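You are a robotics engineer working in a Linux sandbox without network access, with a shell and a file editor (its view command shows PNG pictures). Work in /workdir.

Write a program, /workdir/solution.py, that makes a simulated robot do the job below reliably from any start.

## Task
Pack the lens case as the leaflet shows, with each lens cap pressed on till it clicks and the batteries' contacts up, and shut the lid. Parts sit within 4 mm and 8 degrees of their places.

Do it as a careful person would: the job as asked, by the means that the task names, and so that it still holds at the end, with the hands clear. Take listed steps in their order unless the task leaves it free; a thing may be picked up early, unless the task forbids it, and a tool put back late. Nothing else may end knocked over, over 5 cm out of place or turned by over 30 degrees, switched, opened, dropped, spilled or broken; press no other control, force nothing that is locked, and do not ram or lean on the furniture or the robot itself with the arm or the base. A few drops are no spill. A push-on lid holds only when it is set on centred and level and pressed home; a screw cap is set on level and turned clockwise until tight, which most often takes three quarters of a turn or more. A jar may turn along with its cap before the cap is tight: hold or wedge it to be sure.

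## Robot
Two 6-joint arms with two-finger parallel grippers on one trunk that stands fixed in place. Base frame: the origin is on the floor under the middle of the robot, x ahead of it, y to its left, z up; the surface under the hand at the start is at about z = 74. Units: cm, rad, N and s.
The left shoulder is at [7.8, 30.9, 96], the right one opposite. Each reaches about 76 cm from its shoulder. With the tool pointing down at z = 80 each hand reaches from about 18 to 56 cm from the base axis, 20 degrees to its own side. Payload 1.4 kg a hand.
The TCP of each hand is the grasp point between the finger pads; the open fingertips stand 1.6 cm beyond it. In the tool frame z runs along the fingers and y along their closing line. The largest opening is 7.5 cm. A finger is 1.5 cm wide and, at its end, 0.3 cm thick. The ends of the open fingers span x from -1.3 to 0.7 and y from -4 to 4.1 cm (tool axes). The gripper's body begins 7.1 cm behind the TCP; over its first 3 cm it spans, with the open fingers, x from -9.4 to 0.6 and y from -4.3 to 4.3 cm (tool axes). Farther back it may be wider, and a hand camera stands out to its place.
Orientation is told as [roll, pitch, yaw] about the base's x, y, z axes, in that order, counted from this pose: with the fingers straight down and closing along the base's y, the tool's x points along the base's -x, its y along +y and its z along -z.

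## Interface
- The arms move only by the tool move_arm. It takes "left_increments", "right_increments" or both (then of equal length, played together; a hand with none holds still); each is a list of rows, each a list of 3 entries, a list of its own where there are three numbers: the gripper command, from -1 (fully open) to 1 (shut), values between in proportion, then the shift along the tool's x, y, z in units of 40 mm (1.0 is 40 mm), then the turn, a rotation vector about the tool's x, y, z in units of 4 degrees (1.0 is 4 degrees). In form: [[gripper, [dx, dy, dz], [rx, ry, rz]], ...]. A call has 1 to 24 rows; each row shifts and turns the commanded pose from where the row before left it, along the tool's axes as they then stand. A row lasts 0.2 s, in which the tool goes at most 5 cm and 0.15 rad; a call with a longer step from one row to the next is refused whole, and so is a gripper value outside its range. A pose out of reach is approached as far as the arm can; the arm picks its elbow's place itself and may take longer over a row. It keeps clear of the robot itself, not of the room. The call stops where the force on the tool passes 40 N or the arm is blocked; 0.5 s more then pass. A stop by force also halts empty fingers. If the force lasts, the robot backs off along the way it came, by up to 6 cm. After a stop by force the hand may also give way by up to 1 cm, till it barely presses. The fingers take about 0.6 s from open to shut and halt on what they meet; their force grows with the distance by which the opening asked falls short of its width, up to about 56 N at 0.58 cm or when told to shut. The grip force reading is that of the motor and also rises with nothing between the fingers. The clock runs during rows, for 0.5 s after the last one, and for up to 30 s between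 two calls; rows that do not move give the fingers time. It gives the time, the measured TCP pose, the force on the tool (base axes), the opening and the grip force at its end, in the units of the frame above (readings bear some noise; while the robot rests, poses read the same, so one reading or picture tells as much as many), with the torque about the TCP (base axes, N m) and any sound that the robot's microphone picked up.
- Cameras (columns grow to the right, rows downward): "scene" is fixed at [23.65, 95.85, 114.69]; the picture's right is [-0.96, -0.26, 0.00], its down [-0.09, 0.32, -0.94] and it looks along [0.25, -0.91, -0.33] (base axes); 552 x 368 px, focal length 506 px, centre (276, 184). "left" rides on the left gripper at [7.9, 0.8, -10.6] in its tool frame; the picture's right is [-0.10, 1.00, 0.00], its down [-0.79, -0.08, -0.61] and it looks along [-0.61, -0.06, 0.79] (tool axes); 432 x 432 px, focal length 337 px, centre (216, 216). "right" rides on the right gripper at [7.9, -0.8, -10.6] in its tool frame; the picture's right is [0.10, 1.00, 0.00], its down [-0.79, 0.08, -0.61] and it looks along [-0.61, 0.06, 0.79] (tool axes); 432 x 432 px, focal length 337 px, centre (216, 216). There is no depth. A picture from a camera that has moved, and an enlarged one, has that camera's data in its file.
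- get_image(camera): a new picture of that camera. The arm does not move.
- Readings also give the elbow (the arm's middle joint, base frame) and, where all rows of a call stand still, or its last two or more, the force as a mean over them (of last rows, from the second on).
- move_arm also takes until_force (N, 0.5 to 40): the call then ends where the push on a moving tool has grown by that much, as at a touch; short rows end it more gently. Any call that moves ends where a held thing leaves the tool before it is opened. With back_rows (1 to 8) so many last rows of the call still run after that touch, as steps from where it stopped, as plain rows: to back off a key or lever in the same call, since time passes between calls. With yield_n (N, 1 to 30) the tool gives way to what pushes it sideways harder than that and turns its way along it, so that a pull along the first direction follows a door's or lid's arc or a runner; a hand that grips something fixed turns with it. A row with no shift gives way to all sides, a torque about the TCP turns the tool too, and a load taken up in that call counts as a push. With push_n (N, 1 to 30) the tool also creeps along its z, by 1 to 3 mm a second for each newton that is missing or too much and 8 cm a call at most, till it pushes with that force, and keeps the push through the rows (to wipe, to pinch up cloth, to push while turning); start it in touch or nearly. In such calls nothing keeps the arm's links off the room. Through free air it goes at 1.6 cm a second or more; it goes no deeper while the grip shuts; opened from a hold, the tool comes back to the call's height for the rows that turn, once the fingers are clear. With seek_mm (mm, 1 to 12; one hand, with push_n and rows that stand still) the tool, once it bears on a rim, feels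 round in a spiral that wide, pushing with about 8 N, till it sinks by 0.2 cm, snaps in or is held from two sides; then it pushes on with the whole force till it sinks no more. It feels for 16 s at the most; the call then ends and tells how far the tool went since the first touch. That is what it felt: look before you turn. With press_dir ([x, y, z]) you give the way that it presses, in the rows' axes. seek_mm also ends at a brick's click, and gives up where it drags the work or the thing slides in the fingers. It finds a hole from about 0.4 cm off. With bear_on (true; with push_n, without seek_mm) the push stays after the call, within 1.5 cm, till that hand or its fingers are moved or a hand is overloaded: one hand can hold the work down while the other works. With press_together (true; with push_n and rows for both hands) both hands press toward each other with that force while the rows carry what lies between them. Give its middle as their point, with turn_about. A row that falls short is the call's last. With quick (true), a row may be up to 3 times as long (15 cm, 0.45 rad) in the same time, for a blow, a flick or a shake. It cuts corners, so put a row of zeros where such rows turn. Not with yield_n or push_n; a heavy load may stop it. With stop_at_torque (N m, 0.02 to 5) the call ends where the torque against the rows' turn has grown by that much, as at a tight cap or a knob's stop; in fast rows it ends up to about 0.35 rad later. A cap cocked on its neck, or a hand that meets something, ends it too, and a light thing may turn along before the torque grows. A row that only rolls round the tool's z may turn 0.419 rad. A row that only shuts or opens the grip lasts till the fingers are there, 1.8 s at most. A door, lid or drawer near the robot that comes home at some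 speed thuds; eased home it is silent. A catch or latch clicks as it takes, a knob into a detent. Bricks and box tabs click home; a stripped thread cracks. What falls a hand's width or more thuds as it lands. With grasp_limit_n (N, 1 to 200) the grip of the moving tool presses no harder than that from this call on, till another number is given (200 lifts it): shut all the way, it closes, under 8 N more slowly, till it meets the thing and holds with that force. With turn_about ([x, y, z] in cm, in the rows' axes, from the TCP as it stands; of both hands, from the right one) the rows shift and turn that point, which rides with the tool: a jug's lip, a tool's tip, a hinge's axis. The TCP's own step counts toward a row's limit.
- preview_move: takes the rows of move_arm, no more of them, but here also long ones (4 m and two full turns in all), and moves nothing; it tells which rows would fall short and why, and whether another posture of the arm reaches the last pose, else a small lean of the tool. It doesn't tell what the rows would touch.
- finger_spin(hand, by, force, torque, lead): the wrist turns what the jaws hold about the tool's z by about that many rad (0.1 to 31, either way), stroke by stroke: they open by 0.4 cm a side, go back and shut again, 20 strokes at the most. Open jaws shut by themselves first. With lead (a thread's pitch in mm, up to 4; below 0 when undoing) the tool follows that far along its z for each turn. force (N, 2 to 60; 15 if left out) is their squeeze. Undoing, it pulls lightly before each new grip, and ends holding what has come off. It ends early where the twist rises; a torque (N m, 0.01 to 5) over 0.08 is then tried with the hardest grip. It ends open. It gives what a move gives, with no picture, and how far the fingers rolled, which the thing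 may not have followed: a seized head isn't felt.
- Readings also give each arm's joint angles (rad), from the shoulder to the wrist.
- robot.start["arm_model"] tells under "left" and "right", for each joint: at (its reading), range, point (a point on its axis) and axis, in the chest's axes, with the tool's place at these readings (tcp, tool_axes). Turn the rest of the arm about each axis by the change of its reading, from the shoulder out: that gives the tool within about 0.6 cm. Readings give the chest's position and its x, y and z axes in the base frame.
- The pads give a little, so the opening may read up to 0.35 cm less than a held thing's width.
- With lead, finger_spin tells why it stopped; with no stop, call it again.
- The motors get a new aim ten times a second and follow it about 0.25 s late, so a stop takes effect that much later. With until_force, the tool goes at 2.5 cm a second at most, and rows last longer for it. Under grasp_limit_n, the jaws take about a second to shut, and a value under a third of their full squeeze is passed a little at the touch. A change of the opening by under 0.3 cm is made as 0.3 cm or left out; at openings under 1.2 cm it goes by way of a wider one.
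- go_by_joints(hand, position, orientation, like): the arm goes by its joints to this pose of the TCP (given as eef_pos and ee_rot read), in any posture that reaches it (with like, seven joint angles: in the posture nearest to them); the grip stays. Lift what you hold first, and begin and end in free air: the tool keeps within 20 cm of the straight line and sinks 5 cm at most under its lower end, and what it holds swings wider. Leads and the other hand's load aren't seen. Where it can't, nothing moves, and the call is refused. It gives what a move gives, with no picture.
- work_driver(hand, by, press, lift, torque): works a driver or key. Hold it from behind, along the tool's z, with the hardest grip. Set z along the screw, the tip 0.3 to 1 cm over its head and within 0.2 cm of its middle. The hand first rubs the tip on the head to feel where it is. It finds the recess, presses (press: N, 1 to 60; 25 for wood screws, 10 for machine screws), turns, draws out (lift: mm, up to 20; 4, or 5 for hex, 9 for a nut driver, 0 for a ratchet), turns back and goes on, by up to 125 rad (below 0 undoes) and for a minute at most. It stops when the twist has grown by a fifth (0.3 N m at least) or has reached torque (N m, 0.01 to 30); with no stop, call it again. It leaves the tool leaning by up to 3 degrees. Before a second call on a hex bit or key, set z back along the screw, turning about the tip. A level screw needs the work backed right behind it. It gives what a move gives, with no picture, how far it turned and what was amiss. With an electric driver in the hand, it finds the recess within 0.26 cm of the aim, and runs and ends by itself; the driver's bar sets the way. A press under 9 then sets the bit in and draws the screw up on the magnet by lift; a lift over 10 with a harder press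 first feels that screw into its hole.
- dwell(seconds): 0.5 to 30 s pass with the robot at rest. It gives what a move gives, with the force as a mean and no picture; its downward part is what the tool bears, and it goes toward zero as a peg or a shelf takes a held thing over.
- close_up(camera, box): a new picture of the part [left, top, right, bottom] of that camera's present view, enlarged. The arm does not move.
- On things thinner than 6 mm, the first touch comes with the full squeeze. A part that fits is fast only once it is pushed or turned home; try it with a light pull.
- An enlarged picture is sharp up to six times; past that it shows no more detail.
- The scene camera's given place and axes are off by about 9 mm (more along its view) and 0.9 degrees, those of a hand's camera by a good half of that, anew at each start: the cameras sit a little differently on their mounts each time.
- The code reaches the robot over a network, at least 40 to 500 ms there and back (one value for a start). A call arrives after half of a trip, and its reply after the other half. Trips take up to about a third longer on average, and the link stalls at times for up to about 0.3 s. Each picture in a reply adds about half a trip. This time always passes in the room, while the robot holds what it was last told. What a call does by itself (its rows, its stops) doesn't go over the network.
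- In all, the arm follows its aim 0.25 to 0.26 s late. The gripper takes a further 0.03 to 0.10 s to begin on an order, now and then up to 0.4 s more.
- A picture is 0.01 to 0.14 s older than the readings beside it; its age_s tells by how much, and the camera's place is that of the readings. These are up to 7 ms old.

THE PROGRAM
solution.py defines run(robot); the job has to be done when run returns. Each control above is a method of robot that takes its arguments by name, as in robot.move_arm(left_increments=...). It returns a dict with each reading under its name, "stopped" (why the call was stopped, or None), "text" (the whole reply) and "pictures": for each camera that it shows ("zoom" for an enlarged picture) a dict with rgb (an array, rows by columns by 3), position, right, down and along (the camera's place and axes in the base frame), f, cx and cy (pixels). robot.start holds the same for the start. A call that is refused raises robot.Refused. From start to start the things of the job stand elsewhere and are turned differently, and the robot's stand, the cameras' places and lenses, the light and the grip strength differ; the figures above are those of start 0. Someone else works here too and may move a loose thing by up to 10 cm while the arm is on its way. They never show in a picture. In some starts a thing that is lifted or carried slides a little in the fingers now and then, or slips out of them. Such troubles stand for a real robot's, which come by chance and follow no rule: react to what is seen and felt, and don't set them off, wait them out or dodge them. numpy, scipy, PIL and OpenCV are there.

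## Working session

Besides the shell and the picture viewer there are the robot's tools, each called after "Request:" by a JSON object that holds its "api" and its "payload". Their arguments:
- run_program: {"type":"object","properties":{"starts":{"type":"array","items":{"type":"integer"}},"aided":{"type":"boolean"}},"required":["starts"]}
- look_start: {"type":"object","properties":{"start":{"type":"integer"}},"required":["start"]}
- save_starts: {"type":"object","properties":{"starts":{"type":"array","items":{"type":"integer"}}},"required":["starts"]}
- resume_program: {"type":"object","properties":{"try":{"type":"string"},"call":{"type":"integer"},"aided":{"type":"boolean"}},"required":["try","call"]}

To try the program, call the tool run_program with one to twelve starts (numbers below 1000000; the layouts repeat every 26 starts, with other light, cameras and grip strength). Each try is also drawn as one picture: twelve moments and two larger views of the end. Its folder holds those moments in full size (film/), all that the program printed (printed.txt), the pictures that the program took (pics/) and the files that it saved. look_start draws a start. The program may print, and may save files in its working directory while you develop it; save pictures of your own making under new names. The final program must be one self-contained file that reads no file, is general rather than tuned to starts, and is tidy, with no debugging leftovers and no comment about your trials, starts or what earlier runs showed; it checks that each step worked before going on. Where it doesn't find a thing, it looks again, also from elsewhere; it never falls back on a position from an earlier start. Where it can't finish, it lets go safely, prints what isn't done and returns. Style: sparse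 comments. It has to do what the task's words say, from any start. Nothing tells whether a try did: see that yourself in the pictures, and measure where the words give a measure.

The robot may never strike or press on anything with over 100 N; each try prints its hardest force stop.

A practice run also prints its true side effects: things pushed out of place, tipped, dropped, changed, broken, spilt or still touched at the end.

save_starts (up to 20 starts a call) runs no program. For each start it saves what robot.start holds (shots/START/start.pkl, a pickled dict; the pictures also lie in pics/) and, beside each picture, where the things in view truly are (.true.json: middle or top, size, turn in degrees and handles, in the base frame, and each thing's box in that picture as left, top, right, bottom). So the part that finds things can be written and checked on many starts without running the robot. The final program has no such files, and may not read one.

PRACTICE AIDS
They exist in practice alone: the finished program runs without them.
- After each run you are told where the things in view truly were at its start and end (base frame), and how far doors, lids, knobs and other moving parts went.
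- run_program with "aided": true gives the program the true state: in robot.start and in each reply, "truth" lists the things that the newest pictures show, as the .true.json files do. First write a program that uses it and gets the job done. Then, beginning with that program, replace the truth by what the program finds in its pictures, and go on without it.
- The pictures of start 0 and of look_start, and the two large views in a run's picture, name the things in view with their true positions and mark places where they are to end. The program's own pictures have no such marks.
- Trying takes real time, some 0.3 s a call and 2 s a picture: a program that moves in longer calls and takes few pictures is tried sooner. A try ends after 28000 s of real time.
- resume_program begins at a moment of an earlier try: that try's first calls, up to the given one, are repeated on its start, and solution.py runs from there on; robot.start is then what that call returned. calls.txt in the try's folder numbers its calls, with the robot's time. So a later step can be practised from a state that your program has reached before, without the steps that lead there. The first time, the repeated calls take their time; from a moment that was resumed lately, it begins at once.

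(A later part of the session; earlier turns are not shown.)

```bash
cd /workdir && cat src/c_models.py src/d_world.py
```

```text
# The things of the job. A part's frame is at the middle of its foot, the case's at the middle of its foam's top,
# with x along the hinge and y toward it.

ANY = (0, 0, 0)
ON_DARK = {'red': (1, -0.3, -0.3), 'yellow': (1, 0.8, -0.4), 'green': (-0.3, 1, 0.1), 'white': (1, 1, 1),
           'orange': (1, 0.5, -0.2), 'blue': (0, 0.4, 1), 'grey': (1, 1, 1), 'glass': (-1, -0.3, 0.6)}
ON_TABLE = {'red': (1, -0.6, -0.4), 'yellow': (0.6, 0.4, -1), 'green': (-0.65, 1, -0.35), 'white': (1, 0.6, 0.2),
            'orange': (1, 0, -1), 'blue': (-1, 0, 1), 'grey': (-1, 0, 1), 'gold': (0.5, 0.3, -1),
            'black': (0.45, -0.25, -1)}
HUES = {'red': ((0.55, -0.15), (2, 0.1)), 'yellow': ((0.15, 0.5), (0.35, 1.6)), 'green': ((-0.4, 0.25), (-1.6, 1.4)),
        'white': ((-0.25, -0.25), (0.15, 0.15))}
LENSES = {'red': (5.5, 4.8, -10.72), 'yellow': (5.1, 5.2, -3.42), 'green': (4.7, 5.5, 3.88), 'white': (4.3, 5.8, 11.18)}
FILTERS = {'orange': -11.5, 'blue': -7.5, 'grey': -3.5}
RACK_SLOTS, RACK_FLOOR = (-4.2, 0, 4.2), 0.6
WELL_Y, SLOT_Y, POCKET_Y, POCKETS = 4.2, -3.8, -4.0, (3.5, 10.3)
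FOAM, DEPTH = TABLE + 3.8, 3.0
HINGE, LID_OPEN, LID_LENGTH, LID_DEPTH = 8.9, 108 * DEG, 17.6, 4.6
CAP_HEIGHT, NOSE = 1.4, 1.2


def has_hue(logs, colour, within=0.3):
    """HUES gives each paint's range of (red - green, green - blue), from shade to sun."""
    a, b = np.array(HUES[colour])
    chroma = -np.diff(logs, axis=-1) - a
    return norm(chroma - np.clip(chroma @ (b - a) / ((b - a) @ (b - a)), 0, 1)[..., None] * (b - a)) < within


def case_edges():
    labels = [marking(oblong(x, 0.7, 0, 2.65, 0.76, 0.33), ON_DARK[c]) for c, (_, _, x) in LENSES.items()]
    labels += [marking(oblong(x, -7.34, 0, 2.24, 0.94, 0.33), ON_DARK[c]) for c, x in FILTERS.items()]
    return Edges(*labels, marking(oblong(0, 0, 0, 29.98, 16.37, 0.8), (-1, -0.1, 0.5)))


def lens_edges(colour, count):
    r, h = LENSES[colour][0] / 2, LENSES[colour][1]
    place, tangent, out = circle(0, 0, h - NOSE - 0.05, r, count)
    return Edges(edge_rows(place, tangent, unit(out + EZ), unit(out + 0.3 * EZ), out - 0.07 * EZ, unit(ON_TABLE[colour])),
                 side_edge(circle(0, 0, h - 1.9, r, count), ON_DARK[colour]),
                 side_edge(circle(0, 0, h - NOSE, r - 0.25, count), ON_DARK[colour], -1),
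                 marking(circle(0, 0, h - 0.05, r - 0.55, count // 3), ON_DARK['glass']),
                 top_edge(circle(0, 0, h - 0.1, r - 0.3, count // 2), ON_TABLE['black']),
                 side_edge(circle(0, 0, 0.15, r - 0.07, count // 2), ON_TABLE['black']))


def cap_edges(colour, count):
    r = LENSES[colour][0] / 2
    place, tangent, out = circle(0, 0, CAP_HEIGHT, r, count)
    bevel, step = unit(out + EZ), unit(ON_TABLE[colour])
    return Edges(edge_rows(place - 0.12 * EZ, tangent, bevel, bevel, out, step),
                 edge_rows(place - 0.12 * out, tangent, bevel, EZ, bevel - 0.07 * EZ, step),
                 side_edge(circle(0, 0, 0, r, count), step))


def battery_edges(spacing):
    contacts = [marking(oblong(x, 0, 5.22, 0.4, 0.81, spacing), ON_TABLE['gold']) for x in (-0.81, 0, 0.81)]
    return Edges(*contacts, top_edge(oblong(0, 0, 5.1, 3.78, 2.18, 1.6 * spacing), ON_TABLE['white']),
                 side_edge(oblong(0, 0, 0.1, 3.78, 2.18, 1.6 * spacing), ON_TABLE['white']))


def rack_edges(spacing):
    outline = [edge(oblong(0, 0, z, 13, 7.2, spacing), (1, 0.2, -1)) for edge, z in ((top_edge, 2), (side_edge, 0))]
    return Edges(*outline)


def box_edges(size, spacing):
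    """All twelve edges of a box, each seen while one of its two faces is."""
    rows, axes, half = [], np.eye(3), np.array(size) / 2
    for k, first, second in zip(*grid(range(3), (-1, 1), (-1, 1))):
        a, b = first * axes[k - 1], second * axes[k - 2]
        count = int(max(size[k] / spacing, 7))
        place = (a + b + EZ + axes[k] * np.linspace(-0.8, 0.8, count)[:, None]) * half - 0.02 * (a + b)
        rows += [edge_rows(place, axes[k], unit(a + b), front, back, ANY) for front, back in ((a, 0 * a), (b, a))]
    return Edges(*rows)


def finger_edges():
    outer = np.array([[0.64, 3.945, 1.6], [0.655, 4.42, -1.16], [0.685, 5.76, -4.41]])
    inner = np.array([[0.48, 3.742, 1.6], [-0.53, 3.75, 1.63], [-1.83, 3.77, 0.26], [-4.94, 3.96, -3.32]])
    lines = [(a, b, 8, EY) for a, b in zip(outer, outer[1:])] + [(a, b, 6, -EY) for a, b in zip(inner, inner[1:])]
    rows = []
    for mirror in ([1, 1, 1], [1, -1, 1]):
        for a, b, count, out in lines + [(outer[0], inner[0], 3, EZ)]:
            place = a + (b - a) * np.linspace(0.15, 0.85, count)[:, None]
            rows.append(edge_rows(place * mirror, unit(b - a) * mirror, out * mirror, unit(EX - EZ), 0 * EZ,
                                  unit([-0.7, -1, -1.3])))
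    return Edges(*rows)


def gripper_hulls(width):
    """Convex pieces of the gripper as its own camera sees it, in the tool frame."""
    front = [[0.65, 0.2, 1.63], [0.6, 0, 1.63], [-0.55, 0, 1.65], [-1.85, 0, 0.3], [-3.1, 0.05, -1.2], [0.67, 0.7, -1.2]]
    back = [[-3.1, 0.05, -1.2], [0.67, 0.7, -1.2], [-5, 0.2, -3.3], [-9.5, 0.4, -4.3], [0.7, 2.8, -5.8], [0.7, 0.3, -6.5]]
    hulls = [(np.array(piece) + [0, width / 2, 0]) * [1, sign, 1] for piece in (front, back) for sign in (1, -1)]
    return hulls + [np.c_[tuple(grid([0.8, -9.5], [-6.5, 6.5], [-5.9, -10]))]]


CASE_EDGES, FINGER_EDGES = case_edges(), finger_edges()


class Solid:
    """A box, given by its pose and its ranges, whose upright corners are rounded by radius."""

    def __init__(self, pose, xs, ys, zs, radius=0.0, owner=None):
        ranges = np.array([xs, ys, zs], float)
        self.pose, self.half = pose @ shift(*ranges.mean(1)), np.ptp(ranges, axis=1) / 2
        self.radius, self.owner, self.inverse = radius, owner, inv(self.pose)

    def distance(self, points):
        excess = np.abs(points @ self.inverse[:3, :3].T + self.inverse[:3, 3]) - self.half
        x, y, z = excess[..., 0] + self.radius, excess[..., 1] + self.radius, excess[..., 2]
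        side = np.hypot(np.maximum(x, 0), np.maximum(y, 0)) + np.minimum(np.maximum(x, y), 0) - self.radius
        return np.hypot(np.maximum(side, 0), np.maximum(z, 0)) + np.minimum(np.maximum(side, z), 0)

    def corners(self, margin=0.0):
        if self.radius:
            return apply(self.pose, np.vstack([circle(0, 0, z * self.half[2], self.radius + margin, 20)[0] for z in (-1, 1)]))
        return apply(self.pose, np.c_[tuple(grid(*[(-h, h) for h in self.half + [margin, margin, 0]]))])

    def blocks(self, eye, points, margin=0.0):
        a, b = [p @ self.inverse[:3, :3].T + self.inverse[:3, 3] for p in (eye, points)]
        half = self.half + margin - [0.1 * self.radius, 0.1 * self.radius, 0]
        ray = np.where(np.abs(b - a) < 1e-9, 1e-9, b - a)
        near, far = (-half - a) / ray, (half - a) / ray
        return np.maximum(np.minimum(near, far).max(-1), 0) < np.minimum(np.maximum(near, far).min(-1), 0.995)


def lid_frame(case, angle):
    """At the hinge, with the shut lid lying along -y and rising along z."""
    return case @ shift(y=HINGE) @ turn(0, -angle)


def case_solids(case, angle=LID_OPEN):
    lid = lid_frame(case, angle)
    return [Solid(case, (-15.5, 15.5), (-8.7, 8.9), (-3.8, 0), owner='case'),
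            Solid(case, (-4.8, 4.8), (-11.4, -8.7), (-2.8, -0.6), owner='case'),
            Solid(lid, (-15.5, 15.5), (-LID_LENGTH, 0), (0, LID_DEPTH), owner='lid'),
            Solid(lid, (-2, 2), (-LID_LENGTH - 0.6, -LID_LENGTH), (-1.2, 1.5), owner='lid')]


class Thing:
    """Something that stands on the table; its pose is None while it hasn't been found."""

    def __init__(self, kind, colour, size, model, rough, gap, period=0.0):
        self.kind, self.colour, self.size = kind, colour, np.array(size, float)
        self.model, self.rough, self.gap, self.period = model, rough, gap, period
        self.name = f'{colour} {kind}'.strip()
        self.pose, self.packed, self.failures = None, False, 0

    def solid(self, pose=None):
        x, y, z = self.size
        return Solid(self.pose if pose is None else pose, (-x / 2, x / 2), (-y / 2, y / 2), (0, z),
                     0.0 if self.period else x / 2, self)

    def plausible(self, view, poses):
        """Those of the poses at which a point or two of the thing would have about the right colour."""
        if self.kind == 'cap':
            return poses[has_hue(view.colours(shift(z=CAP_HEIGHT), poses[:, :3, 3]), self.colour, 0.45)]
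        if self.kind == 'lens' and self.colour != 'white':
            toward = unit((view.pose[:3, 3] - poses[:, :3, 3]) * [1, 1, 0]) * (self.size[0] / 2 - 0.05)
            return poses[np.any([has_hue(view.colours(shift(z=self.size[2] - drop), poses[:, :3, 3] + toward * out),
                                         self.colour, 0.4) for drop, out in ((1.4, 1), (1.1, 0.9), (1.7, 1.1))], 0)]
        if self.kind == 'rack':
            logs = [view.colours(shift(x, y, 2), poses[:, :3, 3]) for x, y in zip(*grid(span(2, 2), span(2, 2)))]
            poses = poses[np.sum([log[:, 0] > log[:, 2] + 0.1 for log in logs], 0) >= 4]
        if self.kind == 'battery':
            gold = [view.colours(shift(x, y, 5.2), poses[:, :3, 3]) @ unit(ON_TABLE['gold'])
                    for x, y in ((0, 0), (0.7, 0.7), (-0.7, 0.7), (0.7, -0.7), (-0.7, -0.7))]
            poses = poses[gold[0] > np.sort(gold[1:], 0)[2] + 0.08]
        return (poses[:, None] @ turn(2, np.arange(0, self.period + 0.01, 0.21))).reshape(-1, 4, 4)

    def painted(self, view, model, fit):
        if self.kind not in ('lens', 'cap'):
            return True
        rows = [k for k in fit.index if self.kind == 'cap' or 1 < self.size[2] - model.place[k, 2] < 2]
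        logs = view.colours(fit.world, (model.place - (0.15 if self.kind == 'lens' else 0.4) * model.out)[rows])
        return has_hue(logs, self.colour).sum() > 0.5 * max(len(rows), 10)


def make_parts():
    parts = [Thing('lens', c, (d, d, h), lens_edges(c, 64), lens_edges(c, 20), 0.3) for c, (d, h, _) in LENSES.items()]
    parts += [Thing('cap', c, (d, d, CAP_HEIGHT), cap_edges(c, 64), cap_edges(c, 20), 0.35)
              for c, (d, _, _) in LENSES.items()]
    parts += [Thing('filter', c, (0.8, 5, 5), box_edges((0.8, 5, 5), 0.3), None, 0.2, np.pi) for c in FILTERS]
    return parts + [Thing('battery', '', (3.8, 2.2, 5.2), battery_edges(0.2), battery_edges(0.8), 0.22, np.pi)
                    for _ in POCKETS]


SHEET = turn(0, 63 * DEG) @ shift(y=14.85)


def leaflet_edges():
    """The three pictures of the shut case in the leaflet's lower row."""
    rows = []
    for x, slant, length, width in ((-5.1, -0.25, 8.2, 4.6), (4.9, -0.25, 8.2, 4.6), (15.0, 0, 9.0, 5.4)):
        place, tangent, out = oblong(0, 0, 0, length, width, 2.0)
        T = SHEET @ flat(x, -7.4, slant, 0)
        R = T[:3, :3].T
        rows.append(edge_rows(apply(T, place), tangent @ R, out @ R, EZ @ R, 0 * EZ, unit((1, -0.4, -0.7))))
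    return Edges(*rows)


# What is known of the table and of the arms' own errors.

class Calibration:
    """Kalman filter over the case's x, y and yaw and, for each arm, the errors of its joints, base and camera."""

    SIGMA = [0.01, 0.008, 0.008, 0.035, 0.025, 0.04] + [0.9, 0.35, 0.2, 0.003, 0.007, 1e-4] + [0.3, 0.3, 0.5] + [0.004] * 3
    BASE_TILT = -1 * DEG

    def __init__(self):
        self.x = np.zeros(39)
        self.forget()

    def forget(self):
        self.P = doubt(2, 2, 0.1, *self.SIGMA * 2)

    def errors(self, side, x=None):
        return (self.x if x is None else x)[12 - 9 * side:30 - 9 * side].reshape(3, 6)

    def base(self, side, x=None):
        foot = shift(6, 30 * side, 96)
        return foot @ from_twist(self.errors(side, x)[1]) @ turn(1, self.BASE_TILT) @ inv(foot)

    def tool(self, side, q, x=None):
        return self.base(side, x) @ fk(side, q + self.errors(side, x)[0])

    def joints(self, side, T):
        """The joint readings at which the tool truly is at T."""
        return ik(side, inv(self.base(side)) @ T) - self.errors(side)[0]

    def mount(self, side, x=None):
        return camera_mount(side) @ from_twist(self.errors(side, x)[2])

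    def case(self, x=None):
        return flat(*(self.x if x is None else x)[:3], FOAM)

    def put_case(self, pose, sigma):
        self.x[:3] = pose[0, 3], pose[1, 3], yaw_of(pose)
        self.P[:3, :] = self.P[:, :3] = 0
        self.P[:3, :3] = doubt(sigma, sigma, sigma / 15)

    def expect(self, side, relative):
        """A relative pose as the filter expects it, its derivative by the state, and its covariance."""
        T, H = relative(self.x), np.zeros((6, len(self.x)))
        for k in np.r_[:3, 12 - 9 * side:30 - 9 * side]:
            H[:, k] = to_twist(inv(T) @ relative(self.x + 1e-4 * np.eye(len(self.x))[k])) / 1e-4
        joints = H[:, 12 - 9 * side:18 - 9 * side]
        return T, H, H @ self.P @ H.T + 0.0022 ** 2 * joints @ joints.T + doubt(0.03, 0.03, 0.05, 0.002, 0.002, 0.002)

    def learn(self, expected, fit):
        T, H, S = expected
        change, gain = to_twist(inv(T) @ fit.pose), self.P @ H.T @ np.linalg.inv(S)
        if change @ np.linalg.solve(S, change) > 45:
            return False
        self.x += gain @ change
        self.P -= gain @ (S - fit.doubt) @ gain.T
        return True


def peaks(poses, scores, apart, count, least):
    chosen = []
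    while len(chosen) < count and len(scores) and scores.max() > least:
        chosen.append(poses[scores.argmax()])
        far = norm(poses[:, :2, 3] - chosen[-1][:2, 3]) > apart
        poses, scores = poses[far], scores[far]
    return chosen


def best_near(view, model, pose, half, step, yaws, gap):
    x, y, yaw = grid(span(half, step), span(half, step), yaws)
    poses = pose @ flat(x, y, yaw, 0)
    scores = match(view, model, poses, gap)
    return poses[scores.argmax()], scores.max()


class World:
    def __init__(self):
        self.calibration = Calibration()
        self.parts = make_parts()
        self.rack = Thing('rack', '', (13, 7.2, 2), rack_edges(0.4), rack_edges(1.6), 0.8, np.pi)
        self.leaflet, self.case_known, self.lid = None, False, LID_OPEN

    @property
    def case(self):
        return self.calibration.case()

    def solids(self, skip=(), case=None):
        solids = [t.solid() for t in self.parts + [self.rack] if t.pose is not None]
        if self.case_known:
            solids += case_solids(self.case if case is None else case, self.lid)
        if self.leaflet is not None:
            solids += [Solid(self.leaflet @ SHEET, (-21, 21), (-15, 15), (-1, 0.1), owner='leaflet'),
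                       Solid(self.leaflet, (-21, 21), (11, 19.5), (0, 20), owner='leaflet')]
        return [s for s in solids if s.owner not in skip]

    def in_sight(self, eye, points, skip=(), margin=0.1, solids=None):
        clear = np.ones(points.shape[:-1], bool)
        for solid in self.solids(skip) if solids is None else solids:
            clear &= ~solid.blocks(eye, points, margin)
        return clear

    def unhidden(self, view, model, pose, skip):
        clear = self.in_sight(view.pose[:3, 3], apply(pose, model.place), skip)
        return Edges(model.rows[clear]) if clear.sum() > 8 else None

    def see_fingers(self, view):
        """Finds how the camera sits on its mount, from the outline of the open fingers."""
        side = view.arm.side
        expected = self.calibration.expect(side, lambda x: inv(self.calibration.mount(side, x)))
        x, y = grid(span(1.1, 0.06), span(1.1, 0.06))
        poses = shift(x, y) @ expected[0]
        start = poses[match(view, FINGER_EDGES, view.pose @ poses, 0.1).argmax()]
        fit = Fit(view, FINGER_EDGES, start, (0.4, 0.3, 0.2, 0.1, 0.08), expected[2], expected[0])
        return fit.support > 0.55 and self.calibration.learn(expected, fit)

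    def see_case(self, view):
        """Fits the case near where it is expected. Gives its pose as this picture has it, or None."""
        cal, side = self.calibration, view.arm.side
        if self.shown(view) < 30:
            return None
        expected = cal.expect(side, lambda x: inv(cal.tool(side, view.q, x) @ cal.mount(side, x)) @ cal.case(x))
        T, _, S = expected
        model = self.unhidden(view, CASE_EDGES, self.case, ('case',))
        unsure = np.sqrt(max(S[0, 0], S[1, 1]))
        start, _ = best_near(view, model, self.case, min(3 * unsure + 0.2, 5), 0.25,
                             span(min(3 * np.sqrt(S[5, 5]), 0.2), 0.025), 0.22)
        fit = Fit(view, model, inv(view.pose) @ start, (0.5, 0.3, 0.15, 0.08)[int(unsure < 0.4):], S, T)
        labels = (model.step[fit.index].sum(1) > 0).sum()
        if fit.support < 0.55 or labels < (30 if unsure > 0.5 else 12) or not cal.learn(expected, fit):
            return None
        return view.pose @ fit.pose

    def search_case(self, views):
        """Looks for the coloured labels anywhere, and tries the case at every turn about each."""
        guesses = []
        for view in views:
            spots = self.spots(view, FOAM, 0.45, 0, ())
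            for colour, at in (('green', (LENSES['green'][2], 0.7)), ('blue', (FILTERS['blue'], -7.34))):
                blob = Edges(marking(circle(0, 0, 0, 0.6, 8), ON_TABLE[colour]))
                for spot in peaks(spots, match(view, blob, spots, 0.55), 2.5, 4, 0.3):
                    x, y, yaw = grid(span(0.7, 0.7), [0], span(np.pi, 3 * DEG))
                    poses = spot @ turn(2, yaw) @ shift(x - at[0], y - at[1])
                    pose = poses[match(view, CASE_EDGES, poses, 0.35).argmax()]
                    guesses.append((view, *best_near(view, CASE_EDGES, pose, 0.6, 0.3, span(3 * DEG, 1.5 * DEG), 0.3)))
        for view, pose, score in sorted(guesses, key=lambda g: -g[2])[:6]:
            self.calibration.put_case(pose, 2.0)
            self.case_known = True
            if score > 0.25 and self.see_case(view) is not None:
                return True
        self.case_known = False
        return False

    def calibrate(self, views, fingers):
        """The second round starts afresh from the first one's result, so that an early misfit doesn't stay."""
        for again in (False, True):
            if again:
                self.calibration.forget()
                for view in fingers:
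                    self.see_fingers(view)
            for view in sorted(views, key=self.shown, reverse=True):
                self.see_case(view)

    def shown(self, view):
        clear = self.in_sight(view.pose[:3, 3], apply(self.case, CASE_EDGES.place), ('case',))
        return (clear & np.isfinite(view.colours(self.case, CASE_EDGES.place)[:, 0])).sum()

    def spots(self, view, z, step, height, solids, around=None, within=0.0):
        """Places on the table whose point at this height the picture shows."""
        x, y = grid(np.arange(21, 82, step), np.arange(-62, 62, step))
        points = np.c_[x, y, 0 * x + z + height]
        if around is not None:
            points = points[norm(points[:, :2] - around[:2]) < within]
        eye = view.pose[:3, 3]
        uv = view.pixels(apply(inv(view.pose), points))
        keep = np.all((uv > 0) & (uv < view.size - 1), 1) & (norm(points - eye) < 62)
        points, uv = points[keep], uv[keep].astype(int)
        points = points[np.isfinite(view.log[uv[:, 1], uv[:, 0], 0])]
        for solid in solids:
            points = points[~solid.blocks(eye, points) & (solid.distance(points - [0, 0, height - 0.5]) > 0.8)]
        return shift(points[:, 0], points[:, 1], z)

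    def search_leaflet(self, views):
        model, views = leaflet_edges(), [view.without(case_solids(self.case)) for view in views]
        x, y, yaw = grid(np.arange(48, 82, 1.2), np.arange(-55, 56, 1.6), np.radians(np.arange(-126, -53, 6)))
        poses = flat(x, y, yaw)
        for gap, half, step in ((1.2, 1.6, 0.4), (0.6, 0.6, 0.2), (0.4, 0, 1)):
            total, middles = np.zeros(len(poses)), (poses @ [5, 3.4, 6.6, 1])[:, :3]
            for view in views:
                near = np.flatnonzero(np.all(np.abs(view.pixels(apply(inv(view.pose), middles)) - view.centre) < 230, 1))
                total[near] += np.maximum(match(view, model, poses[near], gap) - 0.3, 0)
            best = poses[total.argmax()]
            x, y, yaw = grid(span(half, step), span(half, step), span(3 * half * DEG, 3 * step * DEG))
            poses = best @ flat(x, y, yaw, 0)
        self.leaflet = best if total.max() > 0.7 else None
        return total.max()

    def fit_standing(self, view, thing, pose, sigma=0.5):
        """Fits a thing that stands upright at about this pose; None if the picture doesn't show it there."""
        model = self.unhidden(view, thing.model, pose, (thing,))
        if model is None:
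            return None
        fit = Fit(view, model, inv(view.pose) @ pose, (0.3, 0.15, 0.08),
                  doubt(sigma, sigma, 0.15, 0.008, 0.008, 0.1 if thing.period else 0.001))
        fit.seen *= len(model.rows) / len(thing.model.rows)
        if fit.seen < 0.3 or fit.count < 10 or not thing.painted(view, model, fit):
            return None
        fit.thing, fit.view = thing, view
        fit.merit = max(match(view, model, fit.world[None], 0.15)[0], 0) * fit.support * min(fit.seen + 0.2, 1)
        return fit

    def refit(self, view, thing, pose, within):
        model = self.unhidden(view, thing.model, pose, (thing,))
        if model is None:
            return None
        for step in (within / 7, within / 30):
            pose, _ = best_near(view, model, pose, 7 * step, step, span(step * bool(thing.period), step / 4), max(step, 0.1))
        return self.fit_standing(view, thing, pose)

    def sightings(self, view, things, around=None, within=0.0):
        """Every place where this picture seems to show one of these things."""
        found, spots = [], {}
        big = [s for s in self.solids() if isinstance(s.owner, str)]
        for thing in {t.name: t for t in things}.values():
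            step = 1.1 * thing.gap
            if thing.kind not in spots:
                spots[thing.kind] = self.spots(view, TABLE, step, 0.8 * thing.size[2], big, around, within)
            poses = thing.plausible(view, spots[thing.kind])
            many = 1 if thing.colour in ('red', 'green') else 3
            for pose in peaks(poses, match(view, thing.rough, poses, thing.gap), 2.5, many, 0.3):
                pose, score = best_near(view, thing.model, pose, step, step / 3, span(0.12 * bool(thing.period), 0.04), 0.17)
                found.append(self.fit_standing(view, thing, pose) if score > 0.25 else None)
        return [fit for fit in found if fit and fit.merit > 0.15]

    def assign(self, fits, things):
        """Gives the things, the surest first, the places on which their sightings agree; yields each with its votes."""
        fits = list(fits)
        while True:
            solids, names = self.solids(), [t.name for t in things if t.pose is None]
            fits = [f for f in fits if f.thing.name in names
                    and all(s.distance(f.world[:3, 3] + EZ * 0.7) > 0.3 * f.thing.size[1] for s in solids)]
            groups = [[g for g in fits if g.thing.name == f.thing.name and norm(g.world[:2, 3] - f.world[:2, 3]) < 1.2]
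                      for f in fits]
            votes = [sum(g.merit ** 3 for g in group) for group in groups]
            if not fits or max(votes) < 0.1:
                return
            group = groups[int(np.argmax(votes))]
            best = max(group, key=lambda f: f.merit / norm(f.pose[:3, 3]))
            thing = next(t for t in things if t.name == best.thing.name and t.pose is None)
            thing.pose = level(best.world, TABLE)
            yield thing, max(votes)
            fits = [f for f in fits if f not in group]
            if thing is self.rack and thing.pose is not None:
                self.fill_rack([f.view for f in group])

    def fill_rack(self, views):
        """Tells the filters in the rack's three slots apart by how warm their colour is."""
        top = np.c_[tuple(grid([0], span(2, 0.5), [4.95]))]
        slots = [self.rack.pose @ shift(x, 0, RACK_FLOOR) for x in RACK_SLOTS]
        logs = [np.vstack([view.colours(slot, top) for view in views]) for slot in slots]
        warmth = [np.nan_to_num(log[:, 0] - log[:, 2]).sum() / (np.isfinite(log[:, 0]).sum() + 1) for log in logs]
        for colour, k in zip(('blue', 'grey', 'orange'), np.argsort(warmth)):
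            self.part('filter', colour).pose = slots[k]

    def move(self, thing, pose):
        if thing is self.rack:
            for part in self.parts:
                if part.kind == 'filter' and part.pose is not None and not part.packed:
                    part.pose = pose @ inv(thing.pose) @ part.pose
        thing.pose = pose

    def part(self, kind, colour):
        return next(p for p in self.parts if (p.kind, p.colour) == (kind, colour))
```

```bash
cd /workdir && cat src/e_body.py src/f_arm.py
```

```text
# The arms' shape as balls (x, y, z, radius), and paths that keep it clear of things.

def balls(a, b, count):
    return np.linspace(a, b, count)


FINGER = np.vstack([balls((0.45, 0.15, 1.45, 0.2), (0.35, 0.35, -1.2, 0.35), 5),
                    balls((-0.4, 0.12, 1.45, 0.17), (-1.7, 0.15, 0.15, 0.2), 3),
                    balls((-2.5, 0.2, -0.8, 0.25), (-4.8, 0.3, -3.4, 0.3), 4),
                    balls((0.15, 0.6, -2.3, 0.6), (-0.4, 1.4, -5.3, 1.3), 3),
                    balls((-1.2, 0.3, -1.2, 0.35), (-3.2, 0.9, -4.8, 0.9), 3),
                    balls((-6.3, 0.4, -4.1, 0.4), (-9.1, 0.5, -4.8, 0.5), 3),
                    balls((-3.5, 1.2, -6.5, 1.3), (-8.3, 1.0, -6.5, 1.2), 3)])
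PALM = np.vstack([balls((x, -2.9, -8.4, 2.1), (x, 2.9, -8.4, 2.1), 3) for x in (-1, -4.4, -7.8)]
                 + [balls((-4.4, 0, -11.5, 3.6), (-4.4, 0, -16.6, 3.6), 3),
                    balls((1.5, 0, -12.3, 1.3), (5.5, 0, -12.3, 1.3), 3), [[8.5, 0, -11.5, 2.3]]])
WRIST_BALLS = np.array([[0, 0, 0, 4.5], [0, 0, 4, 4], [-4, 0, WRIST, 4], [3, 0, WRIST, 3.5]])
FORE_BALLS = balls((0, 0, 0, 5), (0, 0, FORE - 4, 4), 6)
UPPER_BALLS = balls((0, 0, 8, 5), (0, 0, UPPER - 5, 5), 3)
STAND = [Solid(shift(), (-20, 14), (-45, 45), (0, 91), owner='stand')]


def hand_balls(width):
    finger = FINGER + [0, width / 2, 0, 0]
    return np.vstack([finger, finger * [1, -1, 1, 1], PALM])


def part_balls(thing, hold):
    """A held part's rims, in the tool frame."""
    x, y, z = thing.size
    rim = oblong(0, 0, 0, x, y, 1.0)[0] if thing.period else circle(0, 0, 0, x / 2, 14)[0]
    points = apply(hold, np.vstack([rim + EZ * h for h in np.linspace(0, z, int(z / 2) + 2)] + [0 * EZ]))
    return np.c_[points, np.zeros(len(points))]


class Trouble(Exception):
    """A step didn't go as planned; the caller may try again."""


LEVER = np.array([40, 40, 32, 22, 18, 10])
RANDOM = np.random.default_rng(0)


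class Arm:
    def __init__(self, robot, world, side):
        self.robot, self.world, self.side = robot, world, side
        self.name = 'left' if side > 0 else 'right'
        self.read(robot.start)
        self.aim = fk(side, self.q)
        self.grip, self.held, self.hold, self.other = -1.0, None, None, None
        self.lens = robot.start['pictures'][self.name]
        self.park = np.array([0.75 * side, -0.3, 1.75, 1.48, 0, 0])

    def read(self, reply):
        roll, pitch, yaw = reply[self.name + '_ee_rot']
        self.q = ik(self.side, shift(*reply[self.name + '_eef_pos']) @ turn(2, yaw) @ turn(1, pitch) @ turn(0, roll) @ DOWN)
        self.width, self.force = reply[self.name + '_gripper_width'], np.array(reply[self.name + '_ft_force'])
        self.stopped, self.text = reply['stopped'], reply['text']

    def tool_at(self, q):
        return self.world.calibration.tool(self.side, q)

    def joints(self, T):
        return self.world.calibration.joints(self.side, T)

    @property
    def tool(self):
        return self.tool_at(self.q)

    @property
    def mount(self):
        return self.world.calibration.mount(self.side)

    def frames(self, q):
        cal = self.world.calibration
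        return [cal.base(self.side) @ T for T in links(self.side, q + cal.errors(self.side)[0])]

    def solids(self, q):
        upper, fore, wrist, tool = self.frames(q)
        return [Solid(upper, (-5, 5), (-5, 5), (-10, UPPER + 4)), Solid(fore, (-5, 5), (-5, 5), (0, FORE + 4)),
                Solid(wrist, (-8, 6), (-5, 5), (0, WRIST + 4)), Solid(tool, (-10, 11), (-7, 7), (-17, 5))]

    def gaps(self, q, solids, width=None, load=None):
        """For each posture, the distance from the solids (4 at most) and the height over the table."""
        hand = hand_balls(self.width if width is None else width)
        shapes = UPPER_BALLS, FORE_BALLS, WRIST_BALLS, hand if load is None else np.vstack([hand, load])
        points = np.concatenate([apply(T, s[:, :3]) for T, s in zip(self.frames(q), shapes)], -2)
        radii = np.broadcast_to(np.concatenate([s[:, 3] for s in shapes]), points.shape[:-1]).ravel()
        shape, points = points.shape[:-1], points.reshape(-1, 3)
        low, gap = points[:, 2] - radii, np.full(len(points), 4.0)
        for solid in solids:
            near = np.flatnonzero(low < solid.pose[2, 3] + np.abs(solid.pose[2, :3]) @ solid.half + 4)
            near = near[norm(points[near] - solid.pose[:3, 3]) < norm(solid.half) + radii[near] + 4]
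            gap[near] = np.minimum(gap[near], solid.distance(points[near]) - radii[near])
        return np.stack([gap.reshape(shape).min(-1), low.reshape(shape).min(-1) - TABLE], -1)

    def obstacles(self, skip=()):
        return self.world.solids((self.held, *skip)) + STAND + self.other.solids(self.other.q)

    @property
    def load(self):
        return None if self.held is None else part_balls(self.held, self.hold)

    def play(self, poses, rest=1, **options):
        """Commands the tool through poses as the readings would give them. Says if it went without a stop."""
        poses = list(poses)
        poses += (poses[-1:] or [self.aim]) * rest
        for start in range(0, len(poses), 24):
            rows = []
            for T in poses[start:start + 24]:
                step, self.aim = to_twist(inv(self.aim) @ T), T
                rows.append([self.grip, (step[:3] / 4).tolist(), (step[3:] / (4 * DEG)).tolist()])
            self.read(self.robot.move_arm(**{self.name + '_increments': rows}, **options))
            if self.stopped:
                self.aim = fk(self.side, self.q)
                return False
        return True

    def line(self, T, step=1.0, rest=1, **options):
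        """Straight to the true pose T. The aim stays where it is put, so that a push can be taken back."""
        goal = fk(self.side, self.joints(T))
        way = np.r_[goal[:3, 3] - self.aim[:3, 3], to_twist(inv(self.aim) @ goal)[3:]]
        count = int(max(norm(way[:3]) / step, norm(way[3:]) / min(0.06 * step + 0.02, 0.14))) + 1
        poses = [shift(*way[:3] * k) @ self.aim @ from_twist(np.r_[0, 0, 0, way[3:] * k])
                 for k in np.arange(1, count + 1) / count]
        return self.play(poses, rest, **options)

    def go(self, T, step=1.0):
        """Straight through free air; the joints' sag and friction are taken up into the aim."""
        if not self.line(T, step):
            raise Trouble(f'the {self.name} hand met something')
        self.aim = fk(self.side, self.q)

    def settle(self, T, within, height=0.15):
        """Nudges the hand till it rests at T; the joints stick and slip by about a millimetre."""
        for _ in range(12):
            error = T[:3, 3] - self.tool[:3, 3]
            askew = to_twist(inv(self.tool) @ T)[3:] * [1, 1, 0.6]
            if norm(askew) > 1.2 * DEG or norm(error) > 0.4:
                self.go(T)
            elif norm(error[:2]) > within or abs(error[2]) > height:
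                error *= [1, 1, abs(error[2]) > height / 2]
                self.play([shift(*error * 0.75) @ self.aim], 0)
            else:
                break
        self.aim = fk(self.side, self.q)

    def set_width(self, width, rows=1, **options):
        self.grip = float(np.clip(1 - width / 3.75, -1, 1))
        self.play([], rows, **options)

    def route(self, goal, solids):
        """Postures to pass on the way. Margins shrink toward an end that is itself close to something."""
        load, ends = self.load, np.array([self.q, goal])
        at_ends = self.gaps(ends, solids, load=load)

        def free(a, b):
            qs = np.linspace(a, b, int(norm((b - a) * LEVER) / 1.3) + 2)
            away = norm((qs[:, None] - ends) * LEVER)[..., None]
            need = np.minimum((at_ends - 0.15 + away * [0.15, 0.3]).min(1), [2.5, 8.0])
            return (self.gaps(qs, solids, load=load) >= need).all()

        trees = [[ends[0]]], [[ends[1]]]
        found = free(*ends) and [ends[0], ends[1]]
        for spread in np.linspace(3, 22, 14):
            if found:
                break
            vias = ends[0] + (ends[1] - ends[0]) * RANDOM.uniform(-0.2, 1.2, (150, 1)).clip(0, 1)
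            vias = np.clip(vias + RANDOM.normal(0, spread, vias.shape) / LEVER, Q_LOW, Q_HIGH)
            vias = vias[(self.gaps(vias, solids, load=load) > np.minimum(at_ends.min(0) + 1, [2.5, 8])).all(1)]
            for via in sorted(vias, key=lambda v: norm((ends - v) * LEVER).sum())[:16]:
                joined = [next((path + [via] for path in sorted(tree, key=lambda p: norm((p[-1] - via) * LEVER))[:2]
                                if free(path[-1], via)), None) for tree in trees]
                if all(joined):
                    found = joined[0] + joined[1][-2::-1]
                    break
                for tree, path in zip(trees, joined):
                    tree += [path] if path else []
        if not found:
            raise Trouble(f'no way for the {self.name} arm')
        for k in range(len(found) - 2, 0, -1):
            if free(found[k - 1], found[k + 1]):
                del found[k]
        return found

    def travel(self, goal, skip=()):
        solids = self.obstacles(skip)
        path, poses = self.route(goal, solids), []
        for a, b in zip(path, path[1:]):
            qs = np.linspace(a, b, int(norm((b - a) * LEVER) * 3) + 2)
            Ts, room = fk(self.side, qs), self.gaps(qs, solids, load=self.load).min(1)
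            steps = inv(Ts[:-1]) @ Ts[1:]
            turns = Rotation.from_matrix(steps[:, :3, :3]).magnitude()
            time = np.r_[0, np.cumsum(np.maximum(norm(steps[:, :3, 3]), 29 * turns) / np.clip(0.6 + 0.85 * room[1:], 1, 4))]
            shares = np.interp(np.linspace(0, time[-1], int(time[-1]) + 2)[1:], time, np.linspace(0, 1, len(qs)))
            poses += list(fk(self.side, a + (b - a) * np.r_[shares, 1][:, None]))
        if not self.play(poses):
            raise Trouble(f'the {self.name} arm met something')
        self.aim = fk(self.side, self.q)

    def look(self, points=None):
        """A picture; given points, an enlarged one of the square that holds them."""
        if points is None:
            picture = self.robot.get_image(camera=self.name)['pictures'][self.name]
        else:
            whole = self.lens
            X = apply(inv(self.tool @ self.mount), points)
            uv = X[:, :2] / np.maximum(X[:, 2:], 1) * whole['f'] + [whole['cx'], whole['cy']]
            size = len(whole['rgb'])
            side = int(np.clip(np.ptp(uv, axis=0).max(), size / 6, size))
            left, top = np.clip((uv.min(0) + uv.max(0) - side) / 2, 0, size - side).astype(int).tolist()
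            picture = self.robot.close_up(camera=self.name, box=[left, top, left + side, top + side])['pictures']['zoom']
        return View(picture, self)

    def sees(self, q, points, solids):
        """Which points lie, from each posture, in the part of the picture that the fingers leave free."""
        cameras = self.tool_at(q) @ self.mount
        X = apply(inv(cameras), points)
        u, v = np.abs(X[..., 0] / X[..., 2]), X[..., 1] / X[..., 2]
        shown = (X[..., 2] > 8) & (v > -0.56) & ((u < 0.56) & (v < -0.16) | (u < 0.17) & (v < 0.22))
        return shown & self.world.in_sight(cameras[..., None, :3, 3], points + 0 * X, solids=solids, margin=0.5)

    def postures(self, count):
        q = RANDOM.uniform([-1.25, -0.6, 0.5, 0.3, -0.9, -1.95], [1.25, 1.3, 2.3, 1.48, 0.9, 1.95], (count, 6))
        tool = fk(self.side, q)
        return q[(np.abs(tool[:, 2, 3] - 95) < 12) & (tool[:, 2, 2] < -0.55) & (tool[:, 0, 3] > 20)]

    def go_to_best(self, q, cost):
        """Goes to the cheapest of these postures that is well clear of everything and can be got to."""
        q = q[np.argsort(cost)[:min(400, np.isfinite(cost).sum())]]
        for goal in q[(self.gaps(q, self.obstacles(), load=self.load) > [3, 8.5]).all(1)][:4]:
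            try:
                self.route(goal, self.obstacles())
            except Trouble:
                continue
            self.travel(goal)
            return True
        return False
```

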